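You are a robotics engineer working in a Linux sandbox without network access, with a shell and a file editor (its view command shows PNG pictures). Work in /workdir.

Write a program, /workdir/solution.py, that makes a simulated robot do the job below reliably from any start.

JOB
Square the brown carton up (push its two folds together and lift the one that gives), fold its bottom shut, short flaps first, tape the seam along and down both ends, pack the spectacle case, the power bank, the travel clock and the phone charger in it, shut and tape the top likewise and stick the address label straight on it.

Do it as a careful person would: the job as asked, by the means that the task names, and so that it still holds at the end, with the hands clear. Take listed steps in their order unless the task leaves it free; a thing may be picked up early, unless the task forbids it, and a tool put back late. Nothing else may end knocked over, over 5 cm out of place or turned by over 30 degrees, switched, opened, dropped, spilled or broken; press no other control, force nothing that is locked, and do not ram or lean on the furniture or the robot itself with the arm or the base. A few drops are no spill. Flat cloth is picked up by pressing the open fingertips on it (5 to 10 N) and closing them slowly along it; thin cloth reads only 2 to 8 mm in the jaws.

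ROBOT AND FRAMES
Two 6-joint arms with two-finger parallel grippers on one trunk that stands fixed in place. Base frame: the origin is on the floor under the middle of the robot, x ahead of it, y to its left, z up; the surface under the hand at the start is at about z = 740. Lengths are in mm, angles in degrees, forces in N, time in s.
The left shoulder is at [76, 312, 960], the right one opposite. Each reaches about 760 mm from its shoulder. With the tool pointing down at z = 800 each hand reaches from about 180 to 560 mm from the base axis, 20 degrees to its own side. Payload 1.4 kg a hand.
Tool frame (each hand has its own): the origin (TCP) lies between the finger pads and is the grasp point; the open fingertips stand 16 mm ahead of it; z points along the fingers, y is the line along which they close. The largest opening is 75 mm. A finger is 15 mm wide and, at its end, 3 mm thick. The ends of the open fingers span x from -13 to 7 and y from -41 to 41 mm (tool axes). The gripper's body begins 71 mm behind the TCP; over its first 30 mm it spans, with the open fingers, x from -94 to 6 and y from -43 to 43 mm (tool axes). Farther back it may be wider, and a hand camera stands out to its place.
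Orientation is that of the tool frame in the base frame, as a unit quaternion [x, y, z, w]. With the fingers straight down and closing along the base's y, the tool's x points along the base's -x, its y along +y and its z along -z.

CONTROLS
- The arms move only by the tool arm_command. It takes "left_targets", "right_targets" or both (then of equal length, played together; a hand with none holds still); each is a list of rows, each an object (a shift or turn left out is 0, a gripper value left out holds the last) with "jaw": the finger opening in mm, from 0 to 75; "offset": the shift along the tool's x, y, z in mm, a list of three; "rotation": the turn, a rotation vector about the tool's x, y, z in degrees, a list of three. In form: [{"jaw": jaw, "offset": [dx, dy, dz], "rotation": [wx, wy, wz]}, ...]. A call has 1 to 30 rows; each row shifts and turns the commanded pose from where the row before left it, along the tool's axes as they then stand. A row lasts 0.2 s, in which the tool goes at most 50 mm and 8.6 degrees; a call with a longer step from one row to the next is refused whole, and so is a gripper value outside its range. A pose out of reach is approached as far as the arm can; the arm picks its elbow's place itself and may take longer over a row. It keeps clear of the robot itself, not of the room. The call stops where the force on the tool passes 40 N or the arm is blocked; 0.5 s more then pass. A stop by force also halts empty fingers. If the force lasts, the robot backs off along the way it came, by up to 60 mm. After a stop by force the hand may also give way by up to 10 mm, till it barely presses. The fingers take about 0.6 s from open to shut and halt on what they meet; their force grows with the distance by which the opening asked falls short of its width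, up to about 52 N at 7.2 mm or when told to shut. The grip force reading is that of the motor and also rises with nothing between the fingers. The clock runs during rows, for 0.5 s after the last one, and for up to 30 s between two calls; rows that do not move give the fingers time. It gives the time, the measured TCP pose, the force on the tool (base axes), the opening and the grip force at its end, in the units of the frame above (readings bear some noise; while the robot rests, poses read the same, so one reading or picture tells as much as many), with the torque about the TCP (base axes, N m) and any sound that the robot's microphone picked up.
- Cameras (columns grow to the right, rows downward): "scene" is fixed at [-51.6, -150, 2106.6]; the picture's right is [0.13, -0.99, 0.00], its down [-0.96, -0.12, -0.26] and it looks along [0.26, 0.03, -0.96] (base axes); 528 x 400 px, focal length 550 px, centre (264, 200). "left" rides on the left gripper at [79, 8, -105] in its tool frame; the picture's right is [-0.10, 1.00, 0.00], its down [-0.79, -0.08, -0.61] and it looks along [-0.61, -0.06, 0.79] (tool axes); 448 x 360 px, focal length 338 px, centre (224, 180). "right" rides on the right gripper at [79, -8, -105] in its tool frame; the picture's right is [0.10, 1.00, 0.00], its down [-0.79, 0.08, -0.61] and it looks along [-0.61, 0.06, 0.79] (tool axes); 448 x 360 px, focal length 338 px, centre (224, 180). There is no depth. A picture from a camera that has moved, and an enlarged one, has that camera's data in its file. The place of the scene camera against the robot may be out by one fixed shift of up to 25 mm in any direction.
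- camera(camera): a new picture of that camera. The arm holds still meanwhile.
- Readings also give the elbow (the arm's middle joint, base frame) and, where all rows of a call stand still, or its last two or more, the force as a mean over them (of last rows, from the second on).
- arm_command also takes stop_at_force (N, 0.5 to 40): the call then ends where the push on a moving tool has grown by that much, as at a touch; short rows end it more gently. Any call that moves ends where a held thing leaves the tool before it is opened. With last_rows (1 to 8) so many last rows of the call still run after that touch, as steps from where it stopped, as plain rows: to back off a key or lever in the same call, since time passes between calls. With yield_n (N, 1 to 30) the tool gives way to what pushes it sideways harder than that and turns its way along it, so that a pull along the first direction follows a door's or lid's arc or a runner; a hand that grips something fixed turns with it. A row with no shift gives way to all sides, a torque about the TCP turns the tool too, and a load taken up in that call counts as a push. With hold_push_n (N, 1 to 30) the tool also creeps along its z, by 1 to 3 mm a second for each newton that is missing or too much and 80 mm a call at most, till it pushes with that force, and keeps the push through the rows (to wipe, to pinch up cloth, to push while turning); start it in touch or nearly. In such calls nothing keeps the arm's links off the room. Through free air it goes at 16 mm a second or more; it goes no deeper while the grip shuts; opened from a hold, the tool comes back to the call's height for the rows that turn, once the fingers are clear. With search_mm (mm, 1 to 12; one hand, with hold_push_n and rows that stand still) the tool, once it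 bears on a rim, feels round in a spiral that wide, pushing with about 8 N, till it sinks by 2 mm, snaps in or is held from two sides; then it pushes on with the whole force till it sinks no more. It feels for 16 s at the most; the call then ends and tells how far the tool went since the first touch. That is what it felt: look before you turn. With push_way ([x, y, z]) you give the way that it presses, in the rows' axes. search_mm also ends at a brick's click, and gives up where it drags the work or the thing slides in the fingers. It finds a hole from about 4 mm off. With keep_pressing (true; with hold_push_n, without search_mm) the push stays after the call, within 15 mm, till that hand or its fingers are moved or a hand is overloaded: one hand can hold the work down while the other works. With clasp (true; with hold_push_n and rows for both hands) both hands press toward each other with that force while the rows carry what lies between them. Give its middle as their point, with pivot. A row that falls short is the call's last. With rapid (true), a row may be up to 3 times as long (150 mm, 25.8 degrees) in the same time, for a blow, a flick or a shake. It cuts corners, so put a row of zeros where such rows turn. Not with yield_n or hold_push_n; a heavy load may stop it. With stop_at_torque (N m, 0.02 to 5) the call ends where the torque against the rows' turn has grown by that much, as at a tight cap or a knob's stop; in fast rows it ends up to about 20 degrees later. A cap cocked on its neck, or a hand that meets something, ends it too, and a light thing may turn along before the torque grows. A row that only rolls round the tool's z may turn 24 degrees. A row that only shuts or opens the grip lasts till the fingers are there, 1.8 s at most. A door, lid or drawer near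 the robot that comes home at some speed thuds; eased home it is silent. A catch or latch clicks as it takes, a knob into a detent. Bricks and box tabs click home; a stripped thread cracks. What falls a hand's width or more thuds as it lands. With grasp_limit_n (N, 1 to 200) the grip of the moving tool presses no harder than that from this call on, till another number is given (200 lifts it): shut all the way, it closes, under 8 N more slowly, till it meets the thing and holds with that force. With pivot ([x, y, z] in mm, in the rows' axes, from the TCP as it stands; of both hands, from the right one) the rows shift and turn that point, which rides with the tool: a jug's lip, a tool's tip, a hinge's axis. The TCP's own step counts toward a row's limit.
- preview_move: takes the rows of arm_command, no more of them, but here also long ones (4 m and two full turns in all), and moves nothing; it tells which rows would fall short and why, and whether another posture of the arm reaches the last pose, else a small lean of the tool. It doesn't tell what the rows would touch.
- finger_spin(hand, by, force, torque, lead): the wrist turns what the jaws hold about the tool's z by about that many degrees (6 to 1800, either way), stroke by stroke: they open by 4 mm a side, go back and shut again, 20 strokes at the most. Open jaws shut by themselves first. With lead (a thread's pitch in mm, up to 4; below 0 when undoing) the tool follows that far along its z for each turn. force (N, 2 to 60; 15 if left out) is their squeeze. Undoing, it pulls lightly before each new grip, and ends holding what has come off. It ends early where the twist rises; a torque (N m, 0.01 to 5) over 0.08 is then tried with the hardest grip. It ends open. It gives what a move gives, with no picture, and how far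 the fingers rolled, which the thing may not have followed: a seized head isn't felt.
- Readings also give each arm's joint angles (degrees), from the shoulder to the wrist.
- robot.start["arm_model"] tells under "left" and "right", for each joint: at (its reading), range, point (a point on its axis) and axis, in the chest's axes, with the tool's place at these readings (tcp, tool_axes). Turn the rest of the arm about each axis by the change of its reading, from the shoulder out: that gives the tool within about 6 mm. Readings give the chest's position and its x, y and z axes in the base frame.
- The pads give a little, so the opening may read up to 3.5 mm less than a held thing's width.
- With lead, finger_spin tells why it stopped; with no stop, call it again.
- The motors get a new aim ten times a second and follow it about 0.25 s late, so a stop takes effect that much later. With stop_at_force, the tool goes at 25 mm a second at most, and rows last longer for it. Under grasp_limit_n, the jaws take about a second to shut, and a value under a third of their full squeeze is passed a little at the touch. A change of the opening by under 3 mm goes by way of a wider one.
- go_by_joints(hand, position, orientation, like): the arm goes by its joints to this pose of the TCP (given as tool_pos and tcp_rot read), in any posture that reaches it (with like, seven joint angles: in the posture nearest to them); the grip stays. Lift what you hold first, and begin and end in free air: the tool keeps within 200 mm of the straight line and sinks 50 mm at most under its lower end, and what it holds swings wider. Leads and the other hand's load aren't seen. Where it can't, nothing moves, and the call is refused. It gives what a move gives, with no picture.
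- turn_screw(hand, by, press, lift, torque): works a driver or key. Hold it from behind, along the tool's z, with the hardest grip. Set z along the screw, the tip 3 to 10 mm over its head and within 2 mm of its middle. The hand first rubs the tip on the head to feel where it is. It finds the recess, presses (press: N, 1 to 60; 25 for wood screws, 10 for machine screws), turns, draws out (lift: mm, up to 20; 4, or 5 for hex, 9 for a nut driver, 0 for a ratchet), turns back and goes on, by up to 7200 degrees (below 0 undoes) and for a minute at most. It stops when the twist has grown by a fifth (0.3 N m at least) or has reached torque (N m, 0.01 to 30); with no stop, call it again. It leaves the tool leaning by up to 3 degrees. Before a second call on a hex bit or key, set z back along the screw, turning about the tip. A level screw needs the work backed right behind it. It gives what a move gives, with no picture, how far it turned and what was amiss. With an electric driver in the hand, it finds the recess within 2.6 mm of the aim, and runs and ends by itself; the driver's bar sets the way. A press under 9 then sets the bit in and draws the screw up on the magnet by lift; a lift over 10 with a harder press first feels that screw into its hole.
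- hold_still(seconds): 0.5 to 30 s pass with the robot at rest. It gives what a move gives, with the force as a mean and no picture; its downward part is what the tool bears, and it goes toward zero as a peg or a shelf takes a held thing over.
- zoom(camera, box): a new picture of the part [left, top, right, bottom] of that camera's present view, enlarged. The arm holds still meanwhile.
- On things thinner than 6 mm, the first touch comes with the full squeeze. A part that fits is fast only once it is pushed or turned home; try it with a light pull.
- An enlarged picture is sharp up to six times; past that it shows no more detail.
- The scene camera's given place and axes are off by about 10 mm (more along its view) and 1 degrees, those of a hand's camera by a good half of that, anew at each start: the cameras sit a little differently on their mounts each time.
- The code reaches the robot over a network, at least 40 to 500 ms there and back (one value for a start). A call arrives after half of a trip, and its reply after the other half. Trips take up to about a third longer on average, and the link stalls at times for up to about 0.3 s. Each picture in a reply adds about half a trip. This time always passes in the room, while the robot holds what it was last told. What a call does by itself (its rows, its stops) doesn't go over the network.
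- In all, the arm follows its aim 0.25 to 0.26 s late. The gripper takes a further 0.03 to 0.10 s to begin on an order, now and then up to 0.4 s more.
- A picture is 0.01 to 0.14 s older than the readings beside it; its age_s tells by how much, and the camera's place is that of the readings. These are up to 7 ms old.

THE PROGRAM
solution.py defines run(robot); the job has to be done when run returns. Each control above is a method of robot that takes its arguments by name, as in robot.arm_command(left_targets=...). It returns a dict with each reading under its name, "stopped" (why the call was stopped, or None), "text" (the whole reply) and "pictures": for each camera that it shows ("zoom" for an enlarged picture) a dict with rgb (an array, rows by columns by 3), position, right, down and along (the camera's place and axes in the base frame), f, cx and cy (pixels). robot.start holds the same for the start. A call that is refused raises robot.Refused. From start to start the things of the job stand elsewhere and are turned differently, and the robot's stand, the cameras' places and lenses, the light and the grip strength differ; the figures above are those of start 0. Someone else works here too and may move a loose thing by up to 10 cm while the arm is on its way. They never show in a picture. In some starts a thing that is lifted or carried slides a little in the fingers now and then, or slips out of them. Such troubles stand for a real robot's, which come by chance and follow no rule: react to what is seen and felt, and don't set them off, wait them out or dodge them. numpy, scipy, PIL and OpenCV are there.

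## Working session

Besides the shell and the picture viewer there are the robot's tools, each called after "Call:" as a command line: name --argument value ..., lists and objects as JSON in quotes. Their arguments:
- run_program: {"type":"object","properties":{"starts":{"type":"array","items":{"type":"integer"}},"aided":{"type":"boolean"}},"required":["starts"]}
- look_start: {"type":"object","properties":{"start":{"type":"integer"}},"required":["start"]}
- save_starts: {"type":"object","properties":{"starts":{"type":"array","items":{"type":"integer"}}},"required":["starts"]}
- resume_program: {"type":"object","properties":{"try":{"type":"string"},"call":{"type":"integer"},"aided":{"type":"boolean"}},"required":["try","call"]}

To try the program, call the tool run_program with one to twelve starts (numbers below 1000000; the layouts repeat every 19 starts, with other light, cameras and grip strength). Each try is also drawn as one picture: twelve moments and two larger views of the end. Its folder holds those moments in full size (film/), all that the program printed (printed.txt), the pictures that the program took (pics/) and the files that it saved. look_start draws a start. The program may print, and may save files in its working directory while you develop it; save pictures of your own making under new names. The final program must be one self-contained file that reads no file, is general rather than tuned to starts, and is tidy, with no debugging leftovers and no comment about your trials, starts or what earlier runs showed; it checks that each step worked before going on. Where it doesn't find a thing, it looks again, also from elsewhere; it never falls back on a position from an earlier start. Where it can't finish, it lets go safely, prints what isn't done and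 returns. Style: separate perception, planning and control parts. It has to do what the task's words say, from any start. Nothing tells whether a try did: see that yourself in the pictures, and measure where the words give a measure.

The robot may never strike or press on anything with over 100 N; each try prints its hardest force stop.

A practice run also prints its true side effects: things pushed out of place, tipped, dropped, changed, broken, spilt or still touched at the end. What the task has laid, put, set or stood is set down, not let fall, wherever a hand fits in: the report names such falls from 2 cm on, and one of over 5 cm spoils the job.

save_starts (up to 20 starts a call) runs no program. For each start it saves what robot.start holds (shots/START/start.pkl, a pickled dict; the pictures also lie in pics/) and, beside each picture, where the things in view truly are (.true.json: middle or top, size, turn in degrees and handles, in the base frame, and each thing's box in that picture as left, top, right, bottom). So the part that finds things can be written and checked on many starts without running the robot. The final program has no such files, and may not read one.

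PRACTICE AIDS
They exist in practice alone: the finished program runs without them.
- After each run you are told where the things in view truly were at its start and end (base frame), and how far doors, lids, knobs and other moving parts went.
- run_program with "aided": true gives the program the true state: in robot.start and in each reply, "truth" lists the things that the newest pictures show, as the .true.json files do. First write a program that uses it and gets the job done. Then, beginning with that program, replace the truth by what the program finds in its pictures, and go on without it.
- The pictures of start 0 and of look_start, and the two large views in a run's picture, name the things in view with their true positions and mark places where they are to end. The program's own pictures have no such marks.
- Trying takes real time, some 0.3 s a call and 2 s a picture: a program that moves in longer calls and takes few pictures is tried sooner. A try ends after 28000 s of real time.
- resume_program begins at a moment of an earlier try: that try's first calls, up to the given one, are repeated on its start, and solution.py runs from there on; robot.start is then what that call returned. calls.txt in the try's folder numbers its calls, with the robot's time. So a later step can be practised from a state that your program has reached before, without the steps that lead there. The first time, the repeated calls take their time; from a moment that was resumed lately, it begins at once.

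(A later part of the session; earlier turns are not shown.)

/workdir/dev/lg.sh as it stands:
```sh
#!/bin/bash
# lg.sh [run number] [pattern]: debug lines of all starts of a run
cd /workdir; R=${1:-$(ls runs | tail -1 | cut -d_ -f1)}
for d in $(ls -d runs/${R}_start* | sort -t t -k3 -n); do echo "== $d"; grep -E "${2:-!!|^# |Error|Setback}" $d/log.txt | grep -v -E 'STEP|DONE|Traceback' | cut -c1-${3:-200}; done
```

```bash
cd /workdir && cat src/55_movements.py src/60_control.py
```

```text
UP = vec(0, 0, 1)


def tip_aim(frame, point, attitude, jaw=None, force=(0, 0, 0)):
    """An aim with the fingertips at a point. The point, the attitude and the force are given in a frame."""
    return Aim(frame @ shift(*point) @ attitude @ shift(*-TIP), jaw, along(frame, *force))


def shortfall(value, wanted):
    """A cost for a clearance in mm that is less than wanted."""
    return max(wanted - value, 0) ** 2 / 12


def item_grip(item, quarters, tilt=0.0, roll=0.0, offset=0.0):
    """The tool's pose in an item's frame for a grip across it, with the fingertips just clear of the table."""
    return rz(90 * quarters) @ shift(offset, 0, 19.5 + item.size[2] / 10 + 0.45 * abs(roll)) @ rx(roll) @ ry(tilt) @ DOWN


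class Squaring:
    """The left fingertips stop the flat carton's left fold while the right ones lift the other and carry it over."""

    FOLD = (LENGTH + WIDTH) / 2

    def __init__(self, carton, x, left_tilt, left_late_tilt, left_lean, right_tilt, right_lean):
        self.frame = on_table(carton.x, carton.y, carton.yaw) @ shift(x)
        self.left_tilts, self.left_lean = (left_tilt, left_late_tilt), left_lean
        self.right_attitude = rx(right_tilt) @ ry(right_lean) @ DOWN
        self.left_fold = self.FOLD

    def left(self, out=0.0, up=0.0, force=(0, 0, 0), angle=0.0):
        late = np.interp(angle, (35, 60), (0, 1))
        attitude = rx(-np.interp(late, (0, 1), self.left_tilts)) @ ry(self.left_lean) @ DOWN
        return tip_aim(self.frame, (0, self.left_fold + out, up + 2 * late), attitude, 0, force)

    def right(self, out=0.0, up=0.0, force=(0, 0, 0), angle=0.0):
        point = (0, self.left_fold - LENGTH - WIDTH * cos(angle) - out, WIDTH * sin(angle) + up)
        return tip_aim(self.frame, point, self.right_attitude, 0, force)

    @staticmethod
    def diagonal(angle):
        """The way from the right fold to the left one."""
        return unit(vec(0, LENGTH + WIDTH * cos(angle), -WIDTH * sin(angle)))


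class Tumble:
    """Both hands clasp the carton's end walls, turn it over by an angle, away from the robot, and set it down."""

    JAW, CLASP = 62.0, 7.0
    TILTS = {1: 57.0, -1: 53.0}         # any steeper, and the hands' bodies would meet the walls
    SETTINGS = dict(middle=(-20, 20), short_by=(0, 7), x=(0, 12), z=(0, 12), turning_x=(0, 25))

    def __init__(self, before, after, angle, middle, short_by, x, z, turning_x):
        self.before, self.after, self.angle, self.turning_x = before, after, angle, after.x + turning_x
        self.sweep = max(angle - abs(short_by), 0)      # the carton tips the rest of the way as it is set down
        self.first, self.spot = middle - self.sweep / 2, (x, z)
        self.corners = place(inv(shift(*before.pose[:3, 3]) @ rz(before.yaw)), np.vstack(before.solids()))
        self.edge = self.corners[place(ry(45), self.corners)[:, 2].argmin()]

    def frame(self, station):
        """The level frame in the carton's middle, placed as if the carton rolled home over its lower edge."""
        x, y, yaw, angle, lift = station
        ahead = (place(ry(self.angle), self.edge) - place(ry(max(angle, self.angle - 30)), self.edge))[0]
        return on_table(x, y, yaw) @ shift(ahead * (angle > 0), 0, lift - place(ry(angle), self.corners)[:, 2].min())

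    def aim(self, side, station, out=0.0, up=0.0, clasp=0.0):
        angle = station[3]
        point = place(ry(angle), (self.spot[0], side * (LENGTH / 2 + CARD + 2 + out), self.spot[1])) + up * UP
        attitude = ry(self.first + min(angle, self.sweep)) @ rx(-side * self.TILTS[side]) @ rz(-90) @ DOWN
        return tip_aim(self.frame(station), point, attitude, self.JAW, (0, -side * clasp, 0.08 * clasp))

    def stations(self):
        """Place, angle turned and height over the table, from the clasp to the setting down."""
        a, b = self.before, self.after
        turning = [(self.turning_x, b.y, b.yaw, angle, 22) for angle in np.linspace(0.1, 1, 6) * self.sweep]
        return [(a.x, a.y, a.yaw, 0, 0), (a.x, a.y, a.yaw, 0, 28), *turning,
                (b.x, b.y, b.yaw, self.sweep, 14), (b.x, b.y, b.yaw, self.sweep, 0), (b.x, b.y, b.yaw, self.angle, -1)]

    def swept(self):
        """The places that the carton's corners pass."""
        return np.vstack([place(self.frame(station) @ ry(station[3]), self.corners) for station in self.stations()[2:]])

    def approach(self, side):
        return [self.aim(side, self.stations()[0], *away) for away in ((45, 35), (22, 0), (0, 0))]

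    def carry(self, side):
        return [self.aim(side, station, clasp=self.CLASP) for station in self.stations()]

    def leave(self, side):
        return [self.aim(side, self.stations()[-1], *away) for away in ((0, 2), (22, 5), (45, 25))]


class Folding:
    """Each hand's shut fingers fold one of two opposite flaps in, so that their pushes cancel."""

    REACH = 54.0        # from the crease to the fingertips
    FLAPS, STAGES, RESTING = {}, (), 0.0

    def __init__(self, carton, **settings):
        self.carton, self.settings = carton, settings

    def stance(self, side, angle):
        """The fingertips' shift along the crease and the tool's attitude, in the carton's axes."""
        raise NotImplementedError

    def aim(self, side, angle, force=0.0, off=0.0):
        flap = inv(self.carton.pose) @ self.carton.flap(self.FLAPS[side], angle)
        aside, attitude = self.stance(side, angle)
        return tip_aim(self.carton.pose, place(flap, (4 + off, 0, self.REACH)) + aside, attitude, 0, along(flap, -force))

    def approach(self, side):
        return self.aim(side, self.STAGES[0][0], off=10).moved(35 * UP)

    def outline(self, side):
        return [self.approach(side)] + [self.aim(side, *stage) for stage in self.STAGES]

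    def leave(self, side):
        back = [self.aim(side, angle) for angle, _ in self.STAGES[-2::-1] if angle > self.RESTING - 45]
        return back + [back[-1].moved(35 * UP)]

    def outcome(self):
        return replace(self.carton, flaps=tuple(self.RESTING if which in self.FLAPS.values() else angle
                                                for which, angle in enumerate(self.carton.flaps)))

    def penalty(self):
        """A cost for coming close to the flaps that stay as they are."""
        others = [box for which, box in enumerate(self.carton.flap_boxes()) if which not in self.FLAPS.values()]
        cost = 0.0
        for side in self.FLAPS:
            spheres = hand_spheres(side, 0)[6:]
            centres = np.array([place(self.aim(side, angle).pose, spheres[:, :3]) for angle, _ in self.STAGES[::-3]])
            cost += shortfall(min((box.distance(centres) - spheres[:, 3]).min() for box in others), 6)
        return cost


class ShortFolding(Folding):
    FLAPS, RESTING = {1: LEFT, -1: RIGHT}, 88.0
    STAGES = ((-25, 0), (0, 0), (25, 1.5), (50, 3), (75, 4), (100, 4), (120, 4), (138, 4), (154, 4))    # angle, force
    SETTINGS = dict(x=(-25, 12), left_lean=(-5, 8), right_lean=(-5, 8), left_tilt=(10, 5), right_tilt=(8, 5))

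    def stance(self, side, angle):
        hand = 'left' if side > 0 else 'right'
        tilt = np.interp(angle, (0, 100, 154), (35, 26, self.settings[hand + '_tilt']))
        return (self.settings['x'], 0, 0), rx(-side * tilt) @ ry(self.settings[hand + '_lean']) @ DOWN


class LongFolding(Folding):
    FLAPS, RESTING = {1: NEAR, -1: FAR}, 52.0
    STAGES = ((-20, 0), (0, 0), (10, 3), (30, 6), (50, 7), (70, 7), (90, 8), (100, 12))
    SETTINGS = dict(y=(0, 30), apart=(8, 6), left_tilt=(42, 8), right_tilt=(32, 8), left_lean=(-25, 8),
                    right_lean=(-12, 5))

    def stance(self, side, angle):
        hand = 'left' if side > 0 else 'right'
        lean = self.settings[hand + '_lean'] + (side < 0) * np.interp(angle, (0, 40), (0, 12))
        return ((0, self.settings['y'] + side * self.settings['apart'], 0),
                ry(lean) @ rx(-side * self.settings[hand + '_tilt']) @ rz(-90) @ DOWN)


def holding_down(carton, tilt):
    """The left hand's way down onto the half shut long flaps, near the left end of the seam."""
    return [tip_aim(carton.top, (0, 85, height), rx(-tilt) @ rz(-90) @ DOWN, jaw, -force * UP)
            for height, jaw, force in ((85, 72, 0), (38, 72, 0), (22, 60, 7), (8, 44, 13), (1, 36, 18))]


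def gun_grip(tilt, turned=False):
    """The tool's pose in the gun's frame for a grip on the handle. Turned, the fingers' narrow side faces the roll."""
    x, z = (-195, Gun.MIDDLE - 7) if turned else (-208 - 0.6 * max(tilt, 0), Gun.MIDDLE - 2)
    return shift(x, 30.8, z) @ rz(2.2 + 180 * turned) @ ry(tilt) @ DOWN


@dataclass
class Taping:
    """The roller's way up the right wall, along the seam and down the left wall, by its distance from the middle."""

    carton: Carton
    grip: np.ndarray
    last_lean: float = 82.0

    GRIP = gun_grip(4, turned=True)
    UPRIGHT = ry(90) @ rx(180)          # the gun with its roller down and the roll to the right
    EDGE = LENGTH / 2 + CARD
    BEND = Gun.ROLLER_RADIUS * np.pi / 2
    END = EDGE + BEND + 58
    HELD = 25.0                         # the strip keeps the flaps shut once it has come this far
    PINNED = EDGE + 6                   # from here on the roller would push the carton away

    def __post_init__(self):
        self.frame = self.carton.top

    def slope(self, distance):
        return 90 * np.sign(distance) * np.clip((abs(distance) - self.EDGE) / self.BEND, 0, 1)

    def forward(self, distance):
        return along(self.frame @ rx(-self.slope(distance)), y=1)

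    def steps(self, start, end):
        """Long steps along the top and short ones round the edges and on the walls."""
        half = np.r_[0:self.EDGE - 10:25, self.EDGE - 6:self.EDGE + self.BEND:6, self.END - 56:self.END + 1:8]
        return [distance for distance in np.r_[-half[:0:-1], half] if start + 1 < distance < end + 1]

    def aim(self, distance, off=0.0, pull=0.0, lean=None):
        edge, bend = self.EDGE, self.BEND
        surface = (self.frame @ shift(0, np.clip(distance, -edge, edge), -max(abs(distance) - edge - bend, 0))
                   @ rx(-self.slope(distance)))
        if lean is None:
            lean = np.interp(distance, (-edge - bend, -edge + 20, self.HELD, edge - 6, self.PINNED),
                             (-24, -15, -15, 68, self.last_lean))
        press = np.interp(abs(distance), (edge - 15, edge, edge + bend, edge + bend + 15), (5.5, 4, 2.5, 4)) * (off == 0)
        roller = place(inv(self.frame) @ surface, (0, 0, Gun.ROLLER_RADIUS + off))
        gun = self.frame @ shift(*roller) @ rx(-lean) @ self.UPRIGHT @ shift(z=-Gun.MIDDLE)
        return Aim(gun @ self.grip, None, along(surface, 0, pull, -press), tuple(place(inv(self.grip), Gun.MIDDLE * UP)))

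    def pinning(self, x, y, yaw, pitch, roll):
        """The left fingertips' way down onto the near flap."""
        return [tip_aim(self.frame, (x, y, up), rz(yaw) @ ry(pitch) @ rz(roll) @ DOWN, 0, -force * UP)
                for up, force in ((35, 0), (2, 0), (0, 13))]

    def parting(self):
        """Draws the gun off the left wall till the tape parts."""
        return [self.aim(self.END, off, lean=lean) for off, lean in ((12, 60), (50, 40), (100, 20), (125, 10))]


@dataclass
class Slot:
    """An item's place in the carton, and about how the hand has to lean and grip to fit in with it."""
    place: tuple
    tilt: float = 0.0
    offset: float = 0.0


class Packing:
    """The right hand's way into the open carton with an item."""

    FLOOR = 2 * CARD
    SLOTS = {'spectacle case': Slot((34, 0, 0)), 'power bank': Slot((-34, 22, 0), -3, -12),
             'travel clock': Slot((-34, -58, 0), 20, 6), 'phone charger': Slot((-34, 14, 23), -3)}

    def __init__(self, carton, item, tilt, roll, offset):
        x, y, z = self.SLOTS[item.name].place
        self.grip = item_grip(item, 0, tilt, 0, offset)
        self.pose = on_table(carton.x, carton.y, carton.yaw) @ shift(x, y, z + self.FLOOR) @ rz(90)
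        self.held = self.pose @ shift(z=item.size[1] / 2 * sin(abs(roll))) @ rx(-np.sign(x) * roll)
        self.depth = LONG_WALL + FLAP - z

    def way_in(self):
        return [Aim(self.held @ self.grip, at=(0, 0, 0)).moved(up * UP) for up in (self.depth + 22, 70, 14, 0)]


class Labelling:
    """The left hand takes the label by its free edge and lays it, drooping end first, beside the seam."""

    SETTINGS = dict(pitch=(27, 3), skew=(0, 12), roll=(0, 6), y=(0, 15))

    def __init__(self, feeder, carton, flip, pitch, skew, roll, y):
        self.edge = feeder.pose @ shift(-Feeder.LABEL[0] / 2, 0, Feeder.LABEL[2])
        self.target = carton.top @ shift(-28, y) @ rz(-90)
        self.attitude, self.roll = ry(pitch) @ rz(skew) @ ry(90) @ rz(90 * flip), roll

    def to_feeder(self):
        return [Aim(self.edge @ shift(x, 0, z) @ self.attitude @ rz(self.roll), 40) for x, z in ((-55, 22), (-1, 7))]

    def from_feeder(self):
        return [Aim(self.edge @ shift(x, 0, z) @ self.attitude @ rz(self.roll)) for x, z in ((-22, 13), (-75, 25), (-95, 95))]

    def load(self):
        drooping = [(reach, y, -0.7 * reach) for reach in (25, 55, 85) for y in (-22, 22)]
        return Load(np.column_stack([place(inv(self.attitude), drooping), np.full(len(drooping), 16)]))

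    def laying(self):
        return [Aim(self.target @ shift(x, 0, z) @ self.attitude)
                for x, z in ((-39, 110), (-39, 78), (-55, 51), (-65, 34), (-67, 21))]

    def leaving(self):
        return [Aim(self.target @ shift(x, 0, z) @ self.attitude) for x, z in ((-85, 20), (-105, 24), (-115, 55))]

    def pressing(self, x, y, tilt, lean):
        """The right fingertips' way down onto a point of the label."""
        attitude = rz(90) @ rx(tilt) @ ry(lean) @ DOWN
        return [tip_aim(self.target, (x, y, up), attitude, 0, -force * UP) for up, force in ((30, 0), (2, 0), (0, 9))]


# ======================================================================================================
# CONTROL
# ======================================================================================================

ROW_TIME, ROW_SHIFT, ROW_TURN, ROWS_PER_CALL = 0.2, 48.0, 8.3, 30
FAST, BRISK, SLOW, CREEP = 220.0, 100.0, 40.0, 20.0     # mm a second


class Slipped(Setback):
    """A held thing has left the fingers."""


class Hand(Arm):
    """An arm under control. Its joints are soft, so a force is exerted by commanding beyond the true pose."""

    def __init__(self, name, side):
        super().__init__(name, side)
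        self.aim = None
        self.goal = np.zeros(6)         # the joint angles of the aim
        self.lag = np.zeros(6)          # the part of the command that overcomes friction
        self.trim = np.zeros(6)         # the part that takes out a remaining error
        self.jaw = OPEN
        self.in_step = False            # whether the robot's commanded pose is known exactly

    def start_afresh(self):
        self.effort = np.zeros(6)
        self.aim, self.goal, self.command = Aim(self.pose), self.joints, self.read
        self.lag, self.trim = np.zeros(6), np.zeros(6)

    def command_for(self, aim):
        """Takes up the next aim and returns the joint angles to ask for."""
        goal = self.solve(aim.pose)
        self.lag = np.clip(self.lag + 2 * (goal - self.goal), -FRICTION, FRICTION)
        self.trim = self.trim * np.exp(-np.abs(goal - self.goal).max() / 15)
        self.aim, self.goal = aim, goal
        self.effort = self.effort_for(goal, aim.force, aim.at)
        self.effort[0] += 0.3 * self.lag[0]     # the first joint bears no weight, so its drag takes up its play
        return np.clip(self.commands_for(goal, self.effort) + self.lag + self.trim, JOINT_RANGE[0] + 1, JOINT_RANGE[1] - 1)

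    def correct(self, joints=slice(None)):
        """Changes the trim so that the next command takes out what the joints fall short of their goal."""
        error = np.zeros(6)
        error[joints] = (self.goal - self.joints)[joints]
        wrong = np.abs(error) > 0.12
        lag = np.where(wrong, np.sign(error) * FRICTION, self.lag)
        self.trim = np.clip(self.trim + wrong * error - 0.25 * (lag - self.lag), -3, 3)
        self.lag = lag

    def error(self):
        """From where the working point is meant to be to where it is."""
        return place(self.pose, self.aim.at) - place(self.aim.pose, self.aim.at)

    def felt(self):
        """The force that the working point exerts, from how far the joints lag their command."""
        bearing = self.effort_for(self.joints, (0, 0, 0), self.aim.at) / STIFFNESS
        lagging = (self.command - self.read - self.lag - bearing) / FRICTION
        model = self.levers(self.joints, self.aim.at) / (STIFFNESS * FRICTION)[:, None]
        return np.linalg.lstsq(model, lagging, rcond=None)[0]

    def here(self):
        """An aim at the pose that the tool has got to, with no force."""
        return Aim(self.pose, at=self.aim.at)


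class Driver:
    """Turns aims into the robot's rows and keeps the hands up to date with its replies."""

    def __init__(self, robot):
        self.robot = robot
        self.hands = self.left, self.right = Hand('left', 1), Hand('right', -1)
        self.sounds = []
        self._take(robot.start)
        for hand in self.hands:
            hand.start_afresh()
            hand.mount = hand.mount_in(robot.start['pictures'][hand.name])

    def _take(self, reply):
        for hand in self.hands:
            hand.read = np.delete(np.array(reply[f'{hand.name}_joint angles'], float), 2)
            hand.width = reply[f'{hand.name}_width']
        for line in reply['text'].splitlines():
            if line.startswith('heard:'):
                self.sounds += line[len('heard:'):].replace(',', ' ').split()

    def view(self, hand):
        picture = self.robot.camera(camera=hand.name)['pictures'][hand.name]
        return View(picture, hand, self.hands[hand is self.left])

    def wait(self, seconds):
        self._take(self.robot.hold_still(seconds=seconds))

    def get_in_step(self, hand):
        """Makes the robot's commanded pose known again, with the hand in free air."""
        pose = link_frames(hand.side, hand.command)[-1]
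        try:
            reply = self.robot.go_by_joints(hand=hand.name, position=pose[:3, 3].tolist(),
                                            orientation=Rotation.from_matrix(pose[:3, :3]).as_quat().tolist(),
                                            like=np.insert(hand.command, 2, 0).tolist())
        except self.robot.Refused:
            return
        self._take(reply)
        hand.in_step = not reply['stopped']

    def _rows(self, tracks):
        """For each row of the call, each hand's command and the row that leads to it."""
        commands = {hand: hand.command for hand in tracks}
        for aims in zip(*tracks.values()):
            ends = {hand: hand.command_for(aim) for hand, aim in zip(tracks, aims)}
            for count in range(1, 100):
                ways = {hand: np.linspace(commands[hand], ends[hand], count + 1) for hand in tracks}
                poses = {hand: link_frames(hand.side, ways[hand])[-1] for hand in tracks}
                steps = {hand: inv(poses[hand][:-1]) @ poses[hand][1:] for hand in tracks}
                if all(norm(step[:3, 3]) < ROW_SHIFT and norm(spin_of(step)) < ROW_TURN
                       for own in steps.values() for step in own):
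                    break
            for number in range(count):
                rows = {}
                for hand, aim in zip(tracks, aims):
                    step = steps[hand][number]
                    row = {'offset': step[:3, 3].tolist(), 'rotation': spin_of(step).tolist()}
                    if aim.jaw is not None and aim.jaw != hand.jaw:
                        row['jaw'] = hand.jaw = float(aim.jaw)
                    rows[hand] = ways[hand][number + 1], row
                yield rows
            commands = ends

    def play(self, tracks, rest=0):
        """Runs lists of aims, one aim a row, for one hand or both."""
        rows = list(self._rows({hand: aims + aims[-1:] * rest for hand, aims in tracks.items()}))
        for first in range(0, len(rows), ROWS_PER_CALL):
            batch = rows[first:first + ROWS_PER_CALL]
            reply = self.robot.arm_command(**{f'{hand.name}_targets': [row[hand][1] for row in batch]
                                              for hand in tracks})
            self._take(reply)
            if reply['stopped'] or 'out of reach' in reply['text']:
                for hand in tracks:
                    hand.start_afresh()
                    hand.in_step, hand.jaw = False, None
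                raise Setback(reply['stopped'] or 'an arm fell short of its way')
            for hand in tracks:
                hand.command = batch[-1][hand][0]

    def move(self, paths, speed=SLOW, rest=0):
        """Goes straight from aim to aim. Each hand is given one aim or a list; both go in step."""
        paths = {hand: aims if isinstance(aims, list) else [aims] for hand, aims in paths.items()}
        tracks = {hand: [hand.aim] for hand in paths}
        for aims in zip(*paths.values()):
            legs = [(tracks[hand][-1], aim) for hand, aim in zip(paths, aims)]
            length = max(max(norm(place(a.pose, b.at) - place(b.pose, b.at)), 2.5 * apart(a.pose, b.pose)[1],
                             3 * norm(vec(*a.force) - b.force)) for a, b in legs)
            count = int(length / (speed * ROW_TIME)) + 1
            for hand, (a, b) in zip(paths, legs):
                tracks[hand] += [a.towards(b, (number + 1) / count) for number in range(count)]
        self.play({hand: track[1:] for hand, track in tracks.items()}, rest)

    def swing(self, routes, jaw=None, speed=FAST, rest=0):
        """Goes by the joints through lists of postures."""
        tracks = {hand: [] for hand in routes}
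        starts = {hand: hand.goal for hand in routes}
        for goals in zip(*routes.values()):
            length = 0.0
            for hand, goal in zip(routes, goals):
                poses = hand.tool(np.linspace(starts[hand], goal, 9))
                length = max(length, 8 * np.max([apart(a, b) for a, b in zip(poses, poses[1:])] * vec(1, 5.8)))
            count = int(length / (speed * ROW_TIME)) + 1
            for hand, goal in zip(routes, goals):
                tracks[hand] += [Aim(pose, jaw) for pose in hand.tool(np.linspace(starts[hand], goal, count + 1)[1:])]
                starts[hand] = goal
        self.play(tracks, rest)

    def settle(self, *hands, tolerance=1.2):
        """In free air, corrects the hands till their working points are where they are meant to be."""
        for _ in range(3):
            astray = [hand for hand in hands if norm(hand.error()) > tolerance]
            if not astray:
                return
            for hand in astray:
                hand.correct()
            self.play({hand: [hand.aim] for hand in astray})

    def grip(self, hand, opening):
        """Opens or shuts the fingers and returns the opening that they reach."""
        hand.jaw, hand.aim = float(opening), replace(hand.aim, jaw=None)
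        self._take(self.robot.arm_command(**{f'{hand.name}_targets': [{'jaw': hand.jaw}]}))
        return hand.width
```

```bash
cd /workdir && cat src/65_handling.py src/50_planning.py
```

```text
class Worker:
    """Joins perception, planning and the driver into the acts that the steps of the job are made of."""

    HOVER = 70.0

    def __init__(self, robot):
        self.rng = np.random.default_rng(0)
        self.driver = Driver(robot)
        self.hands = self.left, self.right = self.driver.hands
        self.planner = Planner(self.hands, self.rng)
        self.table = self.carton = self.leaflet = None
        self.items, self.gun, self.feeder = goods(), Gun(), Feeder()

    def note(self, thing):
        """Tells the planner where a thing or the carton now is."""
        if isinstance(thing, Carton):
            self.carton = thing
        self.planner.obstacles[thing.name] = thing.boxes()

    def both(self, aims_for):
        return {hand: aims_for(hand.side) for hand in self.hands}

    def travel(self, goals, jaw=None, ignore=(), speed=FAST, rest=0):
        """Takes one hand or both through free air to postures or aims."""
        goals = {hand: hand.solve(goal.pose) if isinstance(goal, Aim) else goal for hand, goal in goals.items()}
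        widest = max([hand.width for hand in goals] + [jaw or 0])
        for hand in goals:
            if not hand.in_step and self.planner.gap(hand, hand.joints) > 15:
                self.driver.get_in_step(hand)
            if jaw is not None and jaw < widest - 5 and self.planner.room_gap(hand, goals[hand], widest) < 15:
                self.driver.play({one: [replace(one.aim, jaw=jaw)] for one in goals}, rest=1)
                widest = jaw
        if len(goals) == 2 and self.planner.free_together(goals, widest):
            self.driver.swing({hand: [goal] for hand, goal in goals.items()}, jaw, speed, rest)
            return
        for hand in sorted(goals, key=lambda hand: -self.planner.arm_gap(hand, goals[hand])):
            self.driver.swing({hand: self.planner.route(hand, goals[hand], widest, ignore)}, jaw, speed, rest)

    def stand_aside(self, *hands):
        """Takes hands up and out to their own sides."""
        self.travel({hand: Aim(shift(270, 380 * hand.side, 1020) @ ry(-15) @ DOWN) for hand in hands})

    def look(self, sights):
        """Takes a picture with each hand named, given (points to see, eye point) for it."""
        border = np.clip(np.mean([eye[1] for _, eye in sights.values()]), -215, 215) if len(sights) == 2 else None
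        self.travel({hand: self.planner.look_posture(hand, targets, vec(*eye), border)
                     for hand, (targets, eye) in sights.items()}, OPEN, rest=2)
        return [self.driver.view(hand) for hand in sights]

    def sweep_table(self, scatter=0.0):
        views = []
        for x, *ys in ((300, 260, -150), (580, 230, -100), (580, 0, -330), (520, 100, -560), (330, 40, -500)):
            views += self.look({hand: (vec(x, y, TABLE), vec(140 + 0.35 * x, 0.7 * y + 90 * hand.side, 1140)
                                       + scatter * self.rng.normal(size=3)) for hand, y in zip(self.hands, ys)})
        return views

    def spot(self, thing, views, near=None):
        """Looks for a thing in some views and notes it if it is there."""
        others = [other for other in (self.feeder, *self.items) if other is not thing and other.pose is not None]
        behind = [self.leaflet.corners()] * ('red' not in thing.colours)
        if 'white' in thing.colours:
            behind += [box.corners() for other in others for box in other.boxes()]
        pose, quality = find_thing(thing, views, behind, lambda spot: self.table.may_hold(spot) and (
            near is None or norm(spot - thing.solids()[0].mean(axis=0)[:2]) < near))
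        dbg('spot', thing.name, round(quality, 2), vs_truth(thing, pose))
        if quality < 0.45:
            keep('miss', (thing, views, behind))
            return False
        thing.pose = pose
        self.note(thing)
        return True

    def seek(self, things):
        """Looks over the whole table for things, again from elsewhere for those that it misses."""
        for scatter in (0, 40, 70):
            views = self.sweep_table(scatter)
            things = [thing for thing in things if not self.spot(thing, views)]
            if not things:
                return
        raise Setback('not found: ' + ', '.join(thing.name for thing in things))

    def inspect(self, hand, thing):
        """Has a close look at a thing, and looks round for it if it is no longer there."""
        middle = np.vstack(thing.solids()).mean(axis=0)
        towards = unit(vec(60, 300 * hand.side, middle[2]) - middle)
        for height, scatter in ((290, 0), (400, 0), (380, 70), (380, 70)):
            targets = np.vstack(thing.solids())[::5] + scatter * self.rng.normal(size=3) * (1, 1, 0)
            if self.spot(thing, self.look({hand: (targets, middle + 80 * towards + height * UP)}), near=200):
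                return
        self.seek([thing])

    def see_carton(self, expected, loose=(), hands=None):
        """Finds the carton about where it is expected, from further places if it matches badly."""
        self.note(expected)
        frame, views = on_table(expected.x, expected.y, expected.yaw), []
        corners = np.vstack([box.corners() for box in expected.boxes()])
        for scatter in (0, 50, 70):
            sights = {hand: (corners[hand.side * (corners[:, 1] - expected.y) > -150],
                             place(frame, (-150, 230 * hand.side, 380 + 0.45 * np.ptp(corners[:, 2])))
                             + scatter * self.rng.normal(size=3))
                      for hand in hands or self.hands}
            views += self.look(sights)
            found, quality = find_carton(expected, views, loose)
            dbg('carton', round(quality, 2), carton_vs_truth(found))
            keep('carton', (expected, views, loose, found))
            if quality > 0.55:
                self.note(found)
                return views
        raise Setback('the carton is not as it should be')

    def hover(self, hand, thing, grip):
        """Brings the open hand over its grip on a thing; tells whether a last look finds the thing still there."""
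        planned = thing.pose
        self.travel({hand: Aim(planned @ grip).moved(self.HOVER * UP)}, OPEN, rest=2)
        if not self.spot(thing, [self.driver.view(hand)], near=130):
            return False
        turned = heading(inv(planned) @ thing.pose)
        thing.pose = thing.pose @ rz(wrap(turned, thing.symmetry) - turned)
        distance, angle = apart(planned @ grip, thing.pose @ grip)
        return distance < 15 and angle < 12

    def grasp(self, hand, thing, grip):
        """From over the grip, goes down and shuts the fingers on a thing."""
        aim = Aim(thing.pose @ grip, thing.jaw, at=(0, 0, 0))
        self.driver.move({hand: aim.moved(38 * UP)}, BRISK)
        self.driver.settle(hand, tolerance=2)
        self.driver.move({hand: aim})
        landed = hand.error()[2] > 9
        if not landed:
            self.driver.settle(hand, tolerance=2)
        dbg('grasp', hand.error())
        if landed or abs(self.driver.grip(hand, 0) + 1.5 - thing.width) > 4.5:
            self.let_go(hand, thing.jaw)
            raise Setback(f'the {thing.name} was not gripped')

    def let_go(self, hand, jaw):
        hand.load = Load()
        self.driver.move({hand: hand.here()})
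        self.driver.grip(hand, jaw)
        self.driver.move({hand: hand.aim.moved(self.HOVER * UP)}, BRISK)

    def lift(self, hand, thing, grip):
        self.planner.obstacles.pop(thing.name, None)
        hand.load = thing.load(grip)
        self.driver.move({hand: hand.aim.moved(self.HOVER * UP)}, BRISK)

    def set_down(self, hand, thing, grip, pose):
        """Carries a held thing to a pose on the table and lets go of it there."""
        aim = Aim(pose @ grip, at=(0, 0, 0))
        self.travel({hand: aim.moved(self.HOVER * UP)}, speed=1.5 * BRISK)
        self.driver.move({hand: aim.moved(18 * UP)}, BRISK)
        self.driver.move({hand: aim.moved(-6 * UP)}, 1.5 * CREEP)
        self.let_go(hand, thing.jaw)
        thing.pose = pose
        self.note(thing)

    def crowding(self, thing, pose, zones=(), room=35):
        """A cost for laying a thing at a pose: over the table's edge, in a zone to keep free or close to others."""
        corners = np.vstack([box.corners()[::2] for box in thing.boxes(pose)])
        points = (corners[:, None] + corners).reshape(-1, 3) / 2 + 10 * UP
        others = [box for other in (self.feeder, self.gun, self.carton, *self.items) if other is not thing
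                  for box in self.planner.obstacles.get(other.name, ())] + [self.leaflet]
        return (shortfall(self.table.room(corners), 8) + shortfall(min(box.distance(points).min() for box in others), room)
                + sum(shortfall(zone.distance(points).min(), 12) for zone in zones))

    def best_side(self, hand, item, pose, grip):
        """Of the grips that are alike by an item's symmetry, the easiest with the item at a pose, and its cost."""
        grips = [rz(angle) @ grip for angle in range(0, 360, item.symmetry)]
        costs = [self.planner.strain({hand: [Aim(pose @ one, item.jaw).moved(up * UP) for up in (0, self.HOVER)]},
                                     (item.name,), ('table',), alone=True)
                 if abs(hand.solve(pose @ one)[5]) < 140 else np.inf for one in grips]
        return grips[np.argmin(costs)], min(costs)

    def plan_shift(self, hand, item, starts, penalty):
        """The grip and the pose for moving an item to about one of some places (x, y, yaw)."""
        plans = []
        for quarters, (x, y, yaw) in product(range(0, 4, item.symmetry // 90), starts):
            def paths(x, y, yaw, tilt, roll):
                grip = item_grip(item, quarters, tilt, roll)
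                return {hand: [Aim(pose @ grip, item.jaw).moved(up * UP) for up in (0, self.HOVER)
                               for pose in (item.pose, on_table(x, y, yaw - 90 * quarters))]}

            if abs(hand.solve(item.pose @ item_grip(item, quarters))[5]) < 120 - 30 * (item.symmetry == 90):
                settings = dict(x=(x, 30), y=(y, 30), yaw=(yaw, 40), tilt=(0, 18), roll=(0, 6))
                chosen, cost = self.planner.best(
                    paths, settings, lambda x, y, yaw, **_: penalty(on_table(x, y, yaw)),
                    ignore=(item.name,), touching=('table',), alone=True)
                plans.append((item_grip(item, quarters, chosen['tilt'], chosen['roll']),
                              on_table(chosen['x'], chosen['y'], chosen['yaw'] - 90 * quarters), cost))
        dbg('shift plan', item.name, np.array([plan[2] for plan in plans]))
        return min(plans, key=lambda plan: plan[2])[:2]

    def move_item(self, hand, item, spots, penalty):
        """Moves an item to near that one of some spots at which a penalty is least."""
        starts = sorted([(*spot, yaw) for spot in spots for yaw in (0, -45, -90, 45)],
                        key=lambda start: penalty(on_table(*start)))[:2]
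        self.set_down(hand, item, *self.pick_up(hand, item, lambda: self.plan_shift(hand, item, starts, penalty)))

    def pick_up(self, hand, item, plan):
        """Lifts an item by the grip that `plan` gives first; plans anew if the item is found to have moved."""
        for _ in range(4):
            grip, *further = plan()
            if self.hover(hand, item, grip):
                self.grasp(hand, item, grip)
                self.lift(hand, item, grip)
                return (grip, *further)
            self.inspect(hand, item)
        raise Setback(f'the {item.name} does not stay where it is seen')


# ======================================================================================================
# PLANNING
# ======================================================================================================

def sphere_gaps(centres, radii, other_centres, other_radii):
    """The smallest gap between two sets of spheres, for each posture."""
    squares = ((centres ** 2).sum(axis=-1)[..., :, None] + (other_centres ** 2).sum(axis=-1)[..., None, :]
               - 2 * centres @ np.swapaxes(other_centres, -1, -2))
    return (np.sqrt(np.maximum(squares, 0)) - radii[:, None] - other_radii).min(axis=(-1, -2))


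class Planner:
    """Knows what stands in the room, rates postures and finds ways between them."""

    FINGERTIPS = 4      # the first spheres of a hand

    def __init__(self, arms, rng):
        self.arms, self.rng = arms, rng
        self.obstacles = {'robot': ROBOT_BODY, 'table': [Box(shift(600, 0, TABLE - 100), vec(600, 1500, 100))],
                          'unseen sides': [Box(shift(0, y, 1000), vec(1500, 200, 900)) for y in (760, -1050)]}

    def other(self, arm):
        return self.arms[arm is self.arms[0]]

    def room_gap(self, arm, joints, jaw=None, ignore=(), touching=()):
        """Gap to the obstacles and to the arm itself. The fingertips and the load may meet those `touching`."""
        centres, radii = arm.spheres(joints, jaw)
        upper = len(radii) - len(UPPER_ARM_SPHERES)
        hand = upper - len(FOREARM_SPHERES) - len(WRIST_SPHERES)
        gap = sphere_gaps(centres[..., :hand, :], radii[:hand], centres[..., upper:, :], radii[upper:]) - 10
        moving = np.arange(upper + 4)
        passive = np.r_[self.FINGERTIPS:hand - len(arm.load.spheres), hand:upper + 4]
        for name, boxes in self.obstacles.items():
            if name not in ignore:
                which = passive if name in touching else moving
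                for box in boxes:
                    gap = np.minimum(gap, (box.distance(centres[..., which, :]) - radii[which]).min(axis=-1))
        return gap

    def arm_gap(self, arm, joints, jaw=None, other_joints=None, other_jaw=None):
        other = self.other(arm)
        theirs = other.spheres(other.joints if other_joints is None else other_joints, other_jaw)
        return sphere_gaps(*arm.spheres(joints, jaw), *theirs) - 4

    def gap(self, arm, joints, jaw=None, ignore=()):
        return np.minimum(self.room_gap(arm, joints, jaw, ignore), self.arm_gap(arm, joints, jaw))

    def guard_gap(self, commands, jaws):
        """The gap that the robot's own guard sees round the commanded arms, to its body and to one another."""
        spheres = [arm.spheres(own, jaws.get(arm), as_read=True) for arm, own in commands.items()]
        gaps = [(box.distance(centres[..., :-3, :]) - radii[:-3]).min()
                for centres, radii in spheres[:len(jaws)] for box in ROBOT_BODY]
        return min(gaps + [sphere_gaps(*one, *other).min() for one, other in combinations(spheres, 2)])

    def strain(self, paths, ignore=(), touching=(), alone=False):
        """A cost for following aims, given for one arm or for both: 0 with room to spare all round."""
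        cost, joints, commands, jaws = 0.0, {}, {}, {}
        for arm, aims in paths.items():
            joints[arm] = arm.solve(np.array([aim.pose for aim in aims]))
            jaws[arm] = max(arm.width if aim.jaw is None else aim.jaw for aim in aims)
            effort = arm.effort_for(joints[arm], [aim.force for aim in aims], aims[0].at)
            commands[arm] = arm.commands_for(joints[arm], effort)
            margin = min(arm.margin(joints[arm]).min(), arm.margin(commands[arm] + arm.offsets).min() + 2)
            gap = self.room_gap(arm, joints[arm], jaws[arm], ignore, touching).min()
            cost += max(8 - margin, 0) ** 2 / 8 + 10 * max(3 - margin, 0) + shortfall(gap, 12)
        if not alone:
            arm = next(iter(paths))
            other = self.other(arm)
            commands.setdefault(other, other.command)
            cost += shortfall(self.arm_gap(arm, joints[arm], jaws[arm], joints.get(other), jaws.get(other)).min(), 16)
        gap = self.guard_gap(commands, jaws)
        return cost + shortfall(gap, 16) + 3 * max(8 - gap, 0)

    def best(self, paths_for, settings, penalty=None, **allowances):
        """Chooses the settings of a movement, each given as name: (usual value, spread), for the least strain."""
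        usual, spread = np.array(list(settings.values()), float).T

        def cost(values):
            chosen, away = dict(zip(settings, values)), ((values - usual) / spread) ** 2
            return ((away + away ** 2).sum() + (penalty(**chosen) if penalty else 0)
                    + self.strain(paths_for(**chosen), **allowances))

        values, least = descend(cost, usual, spread, 8 * len(usual) ** 2 + 30, self.rng, enough=0.3)
        return dict(zip(settings, values)), least

    def look_postures(self, arm, targets, eye, spread, border=None):
        """Free postures whose hand camera is near an eye point and looks at some points, with a cost for each.

        With a border (a value of y) the arm keeps to its side of that instead of minding the other arm.
        """
        eyes = eye + spread * self.rng.normal(size=(1500, 3))
        towards = targets.mean(axis=0) - eyes
        cameras = facing(eyes, towards, self.rng.normal(size=eyes.shape)) @ rx(self.rng.uniform(-17, -6, len(eyes)))
        joints = arm.solve(cameras @ inv(arm.camera))
        good = np.flatnonzero((arm.margin(joints) > 5) & (norm(towards, axis=1) > 200))[:150]
        centres, radii = arm.spheres(joints[good], OPEN)
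        aside = (self.arm_gap(arm, joints[good], OPEN) if border is None
                 else (arm.side * (centres[..., 1] - border) - radii).min(axis=-1))
        good = good[(aside > 20) & (self.room_gap(arm, joints[good], OPEN) > 28)]
        local = (targets - eyes[good, None]) @ cameras[good, :3, :3]
        out, down = np.abs(local[..., 0] / local[..., 2]), local[..., 1] / local[..., 2]
        past_fingers = (down < np.maximum(out - 0.5, -0.2)) | (out < 0.2) & (down < 0.33)
        unseen = 1 - (past_fingers & (out < 0.62) & (down > -0.5)).mean(axis=1)
        return joints[good], norm(eyes[good] - eye, axis=1) + 0.4 * norm(joints[good] - arm.joints, axis=1) + 200 * unseen

    def look_posture(self, arm, targets, eye, border=None):
        for spread in (35, 70, 120, 200):
            joints, costs = self.look_postures(arm, np.atleast_2d(targets), eye, spread, border)
            if len(joints) >= 10:
                return joints[costs.argmin()]
        raise Setback(f'the {arm.name} camera has no place to look from')

    def varied_look_postures(self, arm, target, count):
        """Postures that look at a target and differ as much as can be, in a short round trip."""
        pool = np.vstack([self.look_postures(arm, target + 40 * self.rng.normal(size=(1, 3)),
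                                             vec(300, 200 * arm.side, 1050), 130, -40)[0] for _ in range(8)])
        chosen = [arm.joints]
        for _ in range(count):
            chosen.append(pool[cdist(pool, chosen).min(axis=1).argmax()])
        tour = [chosen.pop(0)]
        while chosen:
            tour.append(chosen.pop(cdist(tour[-1:], chosen).argmin()))
        return tour[1:]

    def free_together(self, goals, jaw):
        """Whether both arms can go straight to their goals at the same time."""
        shares = np.linspace(0, 1, 40)[:, None]
        (arm, own), (other, theirs) = [(arm, arm.joints + shares * (goal - arm.joints)) for arm, goal in goals.items()]
        gaps = (self.room_gap(arm, own, jaw), self.room_gap(other, theirs, jaw), self.arm_gap(arm, own, jaw, theirs, jaw))
        return all(gap.min() > min(20, gap[0] - 1, gap[-1] - 1) for gap in gaps)

    def route(self, arm, goal, jaw=None, ignore=()):
        """Postures to pass on the way to a goal, by a road map whose links are tested as they are needed."""
        ends = np.array([arm.joints, goal])
        end_gaps = self.gap(arm, ends, jaw, ignore)
        if end_gaps[1] < -12 or arm.margin(goal) < -1:
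            raise Setback(f'the {arm.name} arm cannot take the pose that is needed')

        def free(joints, wanted):
            needed = np.minimum(wanted, (end_gaps - 2 + wanted / 60 * cdist(joints, ends)).min(axis=1))
            return self.gap(arm, joints, jaw, ignore) > needed

        for count, spread, wanted in ((0, 0, 22), (60, 20, 22), (120, 35, 15), (200, 25, 8), (250, 50, 4)):
            shares = np.clip(self.rng.uniform(-0.3, 1.3, (count, 1)), 0, 1)
            scatter = spread * self.rng.random((count, 1)) * self.rng.normal(size=(count, 6))
            nodes = ends[0] + shares * (ends[1] - ends[0]) + scatter
            nodes = np.vstack([ends, nodes[(arm.margin(nodes) > 3) & free(nodes, wanted)] if count else nodes])
            lengths = cdist(nodes, nodes) ** 1.1 + 15
            tested = set()
            for _ in range(1 + 2 * count):
                _, before = dijkstra(lengths, indices=1, return_predecessors=True)
                if before[0] < 0:
                    break
                way = [0]
                while way[-1] != 1:
                    way.append(before[way[-1]])
                for a, b in zip(way, way[1:]):
                    steps = int(norm(nodes[a] - nodes[b]) / 3) + 2
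                    if (a, b) not in tested and not free(np.linspace(nodes[a], nodes[b], steps), wanted).all():
                        lengths[a, b] = lengths[b, a] = 0
                        break
                    tested.add((a, b))
                else:
                    return list(nodes[way[1:]])
        raise Setback(f'the {arm.name} arm finds no free way')
```

Call:
resume_program --try "064_start9" --call 122 --aided true

```text
start 9: the program ran to its end; ended at 365 s after 53 calls; force stops 0; side effects: lost carton left bottom is still touched; lost carton back bottom is still touched; picture: runs/066_start9/film.png
truly, at the start (base frame, mm): spectacle case middle [219.0, 194.0, 757.0], turned 149.0 degrees; brown carton inside top [295.0, -145.0, 818.0], turned -90.0 degrees; power bank middle [363.0, 45.0, 751.0], turned 102.0 degrees; travel clock middle [380.0, 220.0, 753.0], turned 115.0 degrees; phone charger middle [497.0, 243.0, 754.0], turned 21.0 degrees; address label middle [510.0, 120.0, 815.0], turned -90.0 degrees; brown carton left bottom flap middle [255.0, -110.0, 748.0], turned to 0.0 degrees (shut 90.0, open 0.0); brown carton left wall middle [340.0, -110.0, 748.0], turned to 2.0 degrees (shut 90.0, open 0.0); brown carton front bottom flap middle [251.0, -145.0, 742.0], turned to 0.0 degrees (shut 90.0, open 0.0); brown carton left top flap middle [425.0, -110.0, 748.0], turned to 0.0 degrees (shut 90.0, open 0.0); brown carton back wall middle [340.0, -295.0, 751.0], turned to 178.0 degrees (shut 90.0, open 0.0); brown carton back bottom flap middle [251.0, -295.0, 751.0], turned to 0.0 degrees (shut 90.0, open 0.0); brown carton front top flap middle [429.0, -145.0, 742.0], turned to 0.0 degrees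 (shut 90.0, open 0.0); brown carton back top flap middle [429.0, -295.0, 751.0], turned to 0.0 degrees (shut 90.0, open 0.0); carton leaflet middle [569.0, -210.0, 883.0], turned -90.0 degrees; label feeder middle [536.0, 120.0, 777.0], turned -90.0 degrees
truly, at the end (base frame, mm): brown carton middle [358.0, -134.0, 882.0], turned -85.0 degrees; spectacle case middle [219.0, 194.0, 757.0], turned 149.0 degrees; brown carton inside top [439.0, -127.0, 916.0], turned -85.0 degrees; power bank middle [327.0, 312.0, 751.0], turned 134.0 degrees; travel clock middle [380.0, 220.0, 753.0], turned 115.0 degrees; address label middle [510.0, 120.0, 815.0], turned -90.0 degrees; brown carton left bottom flap middle [431.0, -56.0, 911.0], turned to 102.1 degrees (shut 90.0, open 0.0); brown carton left wall middle [424.0, -19.0, 872.0], turned to 87.5 degrees (shut 90.0, open 0.0); brown carton back bottom flap middle [480.0, -130.0, 923.0], turned to 81.1 degrees (shut 90.0, open 0.0); brown carton back wall middle [510.0, -127.0, 862.0], turned to 92.5 degrees (shut 90.0, open 0.0); brown carton front bottom flap middle [373.0, -133.0, 969.0], turned to 5.3 degrees (shut 90.0, open 0.0); brown carton left top flap middle [413.0, -21.0, 788.0], turned to 1.4 degrees (shut 90.0, open 0.0); brown carton right bottom flap middle [447.0, -204.0, 913.0], turned to 97.3 degrees (shut 90.0, open 0.0); brown carton back top flap middle [491.0, -129.0, 776.0], turned to 12.1 degrees (shut 90.0, open 0.0); brown carton front top flap middle [347.0, -135.0, 794.0], turned to 0.9 degrees (shut 90.0, open 0.0); brown carton right wall middle [444.0, -242.0, 872.0], turned to 87.5 degrees (shut 90.0, open 0.0)
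truly, parts that move: brown carton left bottom flap turns from 90 (shut) to 0 (open) degrees: 0 at the start, 0 to 149.7 on the way, 102.1 at the end; brown carton left wall turns from 90 (shut) to 0 (open) degrees: 2 at the start, 2 to 92.4 on the way, 87.5 at the end; brown carton front bottom flap turns from 90 (shut) to 0 (open) degrees: 0 at the start, 0 to 18.1 on the way, 5.3 at the end; brown carton left top flap turns from 90 (shut) to 0 (open) degrees: 0 at the start, 0 to 1.5 on the way, 1.4 at the end; brown carton back wall turns from 90 (shut) to 0 (open) degrees: 178 at the start, 87.6 to 178 on the way, 92.5 at the end; brown carton back bottom flap turns from 90 (shut) to 0 (open) degrees: 0 at the start, 0 to 90.9 on the way, 81.1 at the end; brown carton front top flap turns from 90 (shut) to 0 (open) degrees: 0 at the start, -2.4 to 0.9 on the way, 0.9 at the end; brown carton back top flap turns from 90 (shut) to 0 (open) degrees: 0 at the start, -0.3 to 12.1 on the way, 12.1 at the end
6@134 7@150 8@167 9@175 real 105 cpu 9
```

```bash
cd /workdir && dev/lg.sh 066 '!!|^# ' 190
```

```text
== runs/066_start9
# 122 tumble {middle=-12.0 short_by=8.0 x=10.5 z=13.2 turning_x=17.7 yaw=-6.6} 9.3  pen0.6
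# 125 span 235.3 [-1.9  4.3 -5.2] [ 0.  -0.1  0.2] bw:92 carton 347,-130,768 y-89 t1 lw:88 rw:88
# 126 turned 235.0 [-1.7  3.4 -4.9] [-2.  -0.8 -1.9] bw:90 carton 291,-100,877 y-97 t82 lw:90 rw:90
# 127 down 234.9 [-3.2  4.5  1.8] [-1.6  0.2  5.7] bw:91 carton 306,-101,866 y-96 t88 lw:89 rw:89
# 133 carton 0.8 386,-109/-5.9 c89.0 f[0 0 0 0] err [1.8 2.2 0. ] | bw:91 carton 308,-102,866 y-96 t90 lw:89 rw:89
# 134 fold {x=-16.9 left_lean=-4.1 right_lean=-4.8 left_tilt=14.3 right_tilt=3.3} 8.7  pen5.1
# 136 (-25, 0) [-2.1  0.7 -2.4] [-0.2  0.3  0.1] bw:91 carton 308,-102,866 y-96 t90 lw:89 rw:89
# 137 (0, 0) [-2.1  1.5 -3.3] [-1.2  0.5  0.9] bw:91 carton 308,-102,866 y-96 t90 lw:89 rw:89
# 138 (25, 1.5) [ 1.1 10.6 -4.6] [-1.  -8.7 -0.7] bw:91 carton 308,-101,866 y-96 t90 lbf:14 lw:89 rbf:15 rw:89
# 139 (50, 3) [ 0.5  8.1 -2.6] [-0.5 -6.4  0.1] bw:91 carton 309,-101,866 y-96 t90 lbf:43 lw:89 rbf:45 rw:89
# 140 (75, 4) [ 0.1  7.2 -2. ] [-1.  -5.6 -2.5] bw:91 carton 309,-101,866 y-96 t90 lbf:73 lw:89 rbf:77 rw:89
# 141 (100, 4) [-1.9  6.7 -3.6] [-2.9 -6.6 -2.8] bw:91 carton 308,-101,866 y-96 t90 lbf:105 lw:89 rbf:108 rw:89
# 142 (120, 4) [-0.9  4.9 -3.2] [-5.5 -4.6 -2.9] bw:91 carton 308,-101,866 y-96 t90 lbf:126 lw:89 rbf:128 rw:89
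# 143 (138, 4) [ 0.2  4.9 -0.1] [-5.2 -6.3 -1.8] bw:91 carton 308,-101,866 y-96 t90 lbf:142 lw:89 rbf:148 rw:89
# 144 (154, 4) [-1.  -0.7  3.7] [-5.3 -5.8 -0.6] bw:91 carton 308,-101,866 y-96 t90 lbf:150 lw:89 rbf:162 rw:89
# 146 left bw:91 carton 309,-101,866 y-96 t90 lbf:90 lw:89 rbf:98 rw:89
# 149 carton 0.9 386,-108/-5.6 c87.7 f[ 3 -5 88 88] err [0.9 3.9 0. ] | bw:91 carton 309,-101,866 y-96 t90 lbf:90 lw:89 rbf:98 rw:89
# 150 fold {y=2.1 apart=7.7 left_tilt=41.7 right_tilt=27.8 left_lean=-25.3 right_lean=-11.6} 0.4  pen0.1
# 154 (-20, 0) [-1.4  2.6 -4. ] [ 4.5 -1.1 13.4] bw:91 carton 309,-101,867 y-96 t90 lbf:90 lw:89 rbf:98 rw:89
# 155 (0, 0) [-3.2  2.6 -4.2] [7.7 0.3 9.1] bbf:3 bw:91 carton 303,-98,866 y-97 t90 lbf:90 lw:89 rbf:98 rw:89
# 156 (10, 3) [-0.6  4.8 -5.2] [ 1.1 -0.4  8.3] bbf:12 bw:88 carton 309,-95,866 y-103 t90 fbf:6 lbf:90 lw:92 rbf:98 rw:92
# 157 (30, 6) [-3.7  4.6 -2.2] [4.8 0.  6.6] bbf:28 bw:88 carton 314,-94,866 y-104 t90 fbf:18 lbf:90 lw:92 rbf:98 rw:92
# 158 (50, 7) [-16.8   8.6 -17. ] [ 0.8 -3.5 -5.3] bbf:66 btf:4 bw:88 carton 325,-95,866 y-108 t90 fbf:11 lbf:90 lw:92 rbf:98 rw:92
# 159 (70, 7) [-26.3  17.9 -35.8] [ 0.1 -4.4 -7.1] bbf:84 btf:4 bw:88 carton 327,-95,866 y-108 t90 fbf:7 lbf:90 lw:92 rbf:98 rw:92
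# 160 (90, 8) [-34.9  33.8 -55.3] [ 2.8 -5.1  3.3] bbf:90 btf:4? bw:89 carton 326,-95,866 y-108 t90 fbf:6 lbf:90 lw:91 rbf:98 rw:91
# 161 (100, 12) [-52.9  55.3 -81. ] [ 1.9 -4.  11.1] bbf:91 btf:4? bw:89 carton 327,-95,866 y-108 t90 fbf:6 lbf:99 lw:91 rbf:98 rw:91
# 163 left bbf:49 bw:92 carton 347,-132,866 y-91 t90 fbf:5 lbf:90 lw:88 rbf:97 rw:88
# 166 carton 0.8 427,-136/-0.7 c87.5 f[52 47 88 88] err [3.  0.1 0. ] | bbf:49 bw:92 carton 347,-132,866 y-91 t90 fbf:5 lbf:90 lw:88 rbf:97 rw:88
# 167 hold {tilt=42.0} 0.0 
# 169 hold [-0.1  0.7 -0.2] bbf:50 bw:93 carton 347,-132,866 y-91 t90 fbf:5 lbf:90 lw:87 rbf:97 rw:88?
# 170 hold [-3.7  9.3 -7. ] bbf:65 bw:93 carton 330,-136,866 y-86 t90 fbf:5 lbf:90 lw:87 rbf:97 rw:88?
# 171 hold [12.9 10.5  1.2] bbf:76 btf:4 bw:93 carton 339,-135,876 y-85 t94 fbf:5 lbf:90 lw:87 rbf:97 rw:88?
# 172 hold [28.4 12.5  4.6] bbf:80 btf:12 bw:92 carton 356,-134,880 y-85 t97 fbf:5 lbf:98 lw:88 rbf:97 rw:88?
# 174 carton 0.6 424,-134/5.7 c87.5 f[90 90 90 90] err [-10.7  -4.2 -16. ] | bbf:81 btf:12 bw:92 carton 358,-134,882 y-85 t97 fbf:5 lbf:102 lw:88 rbf:97 rw:88?
```

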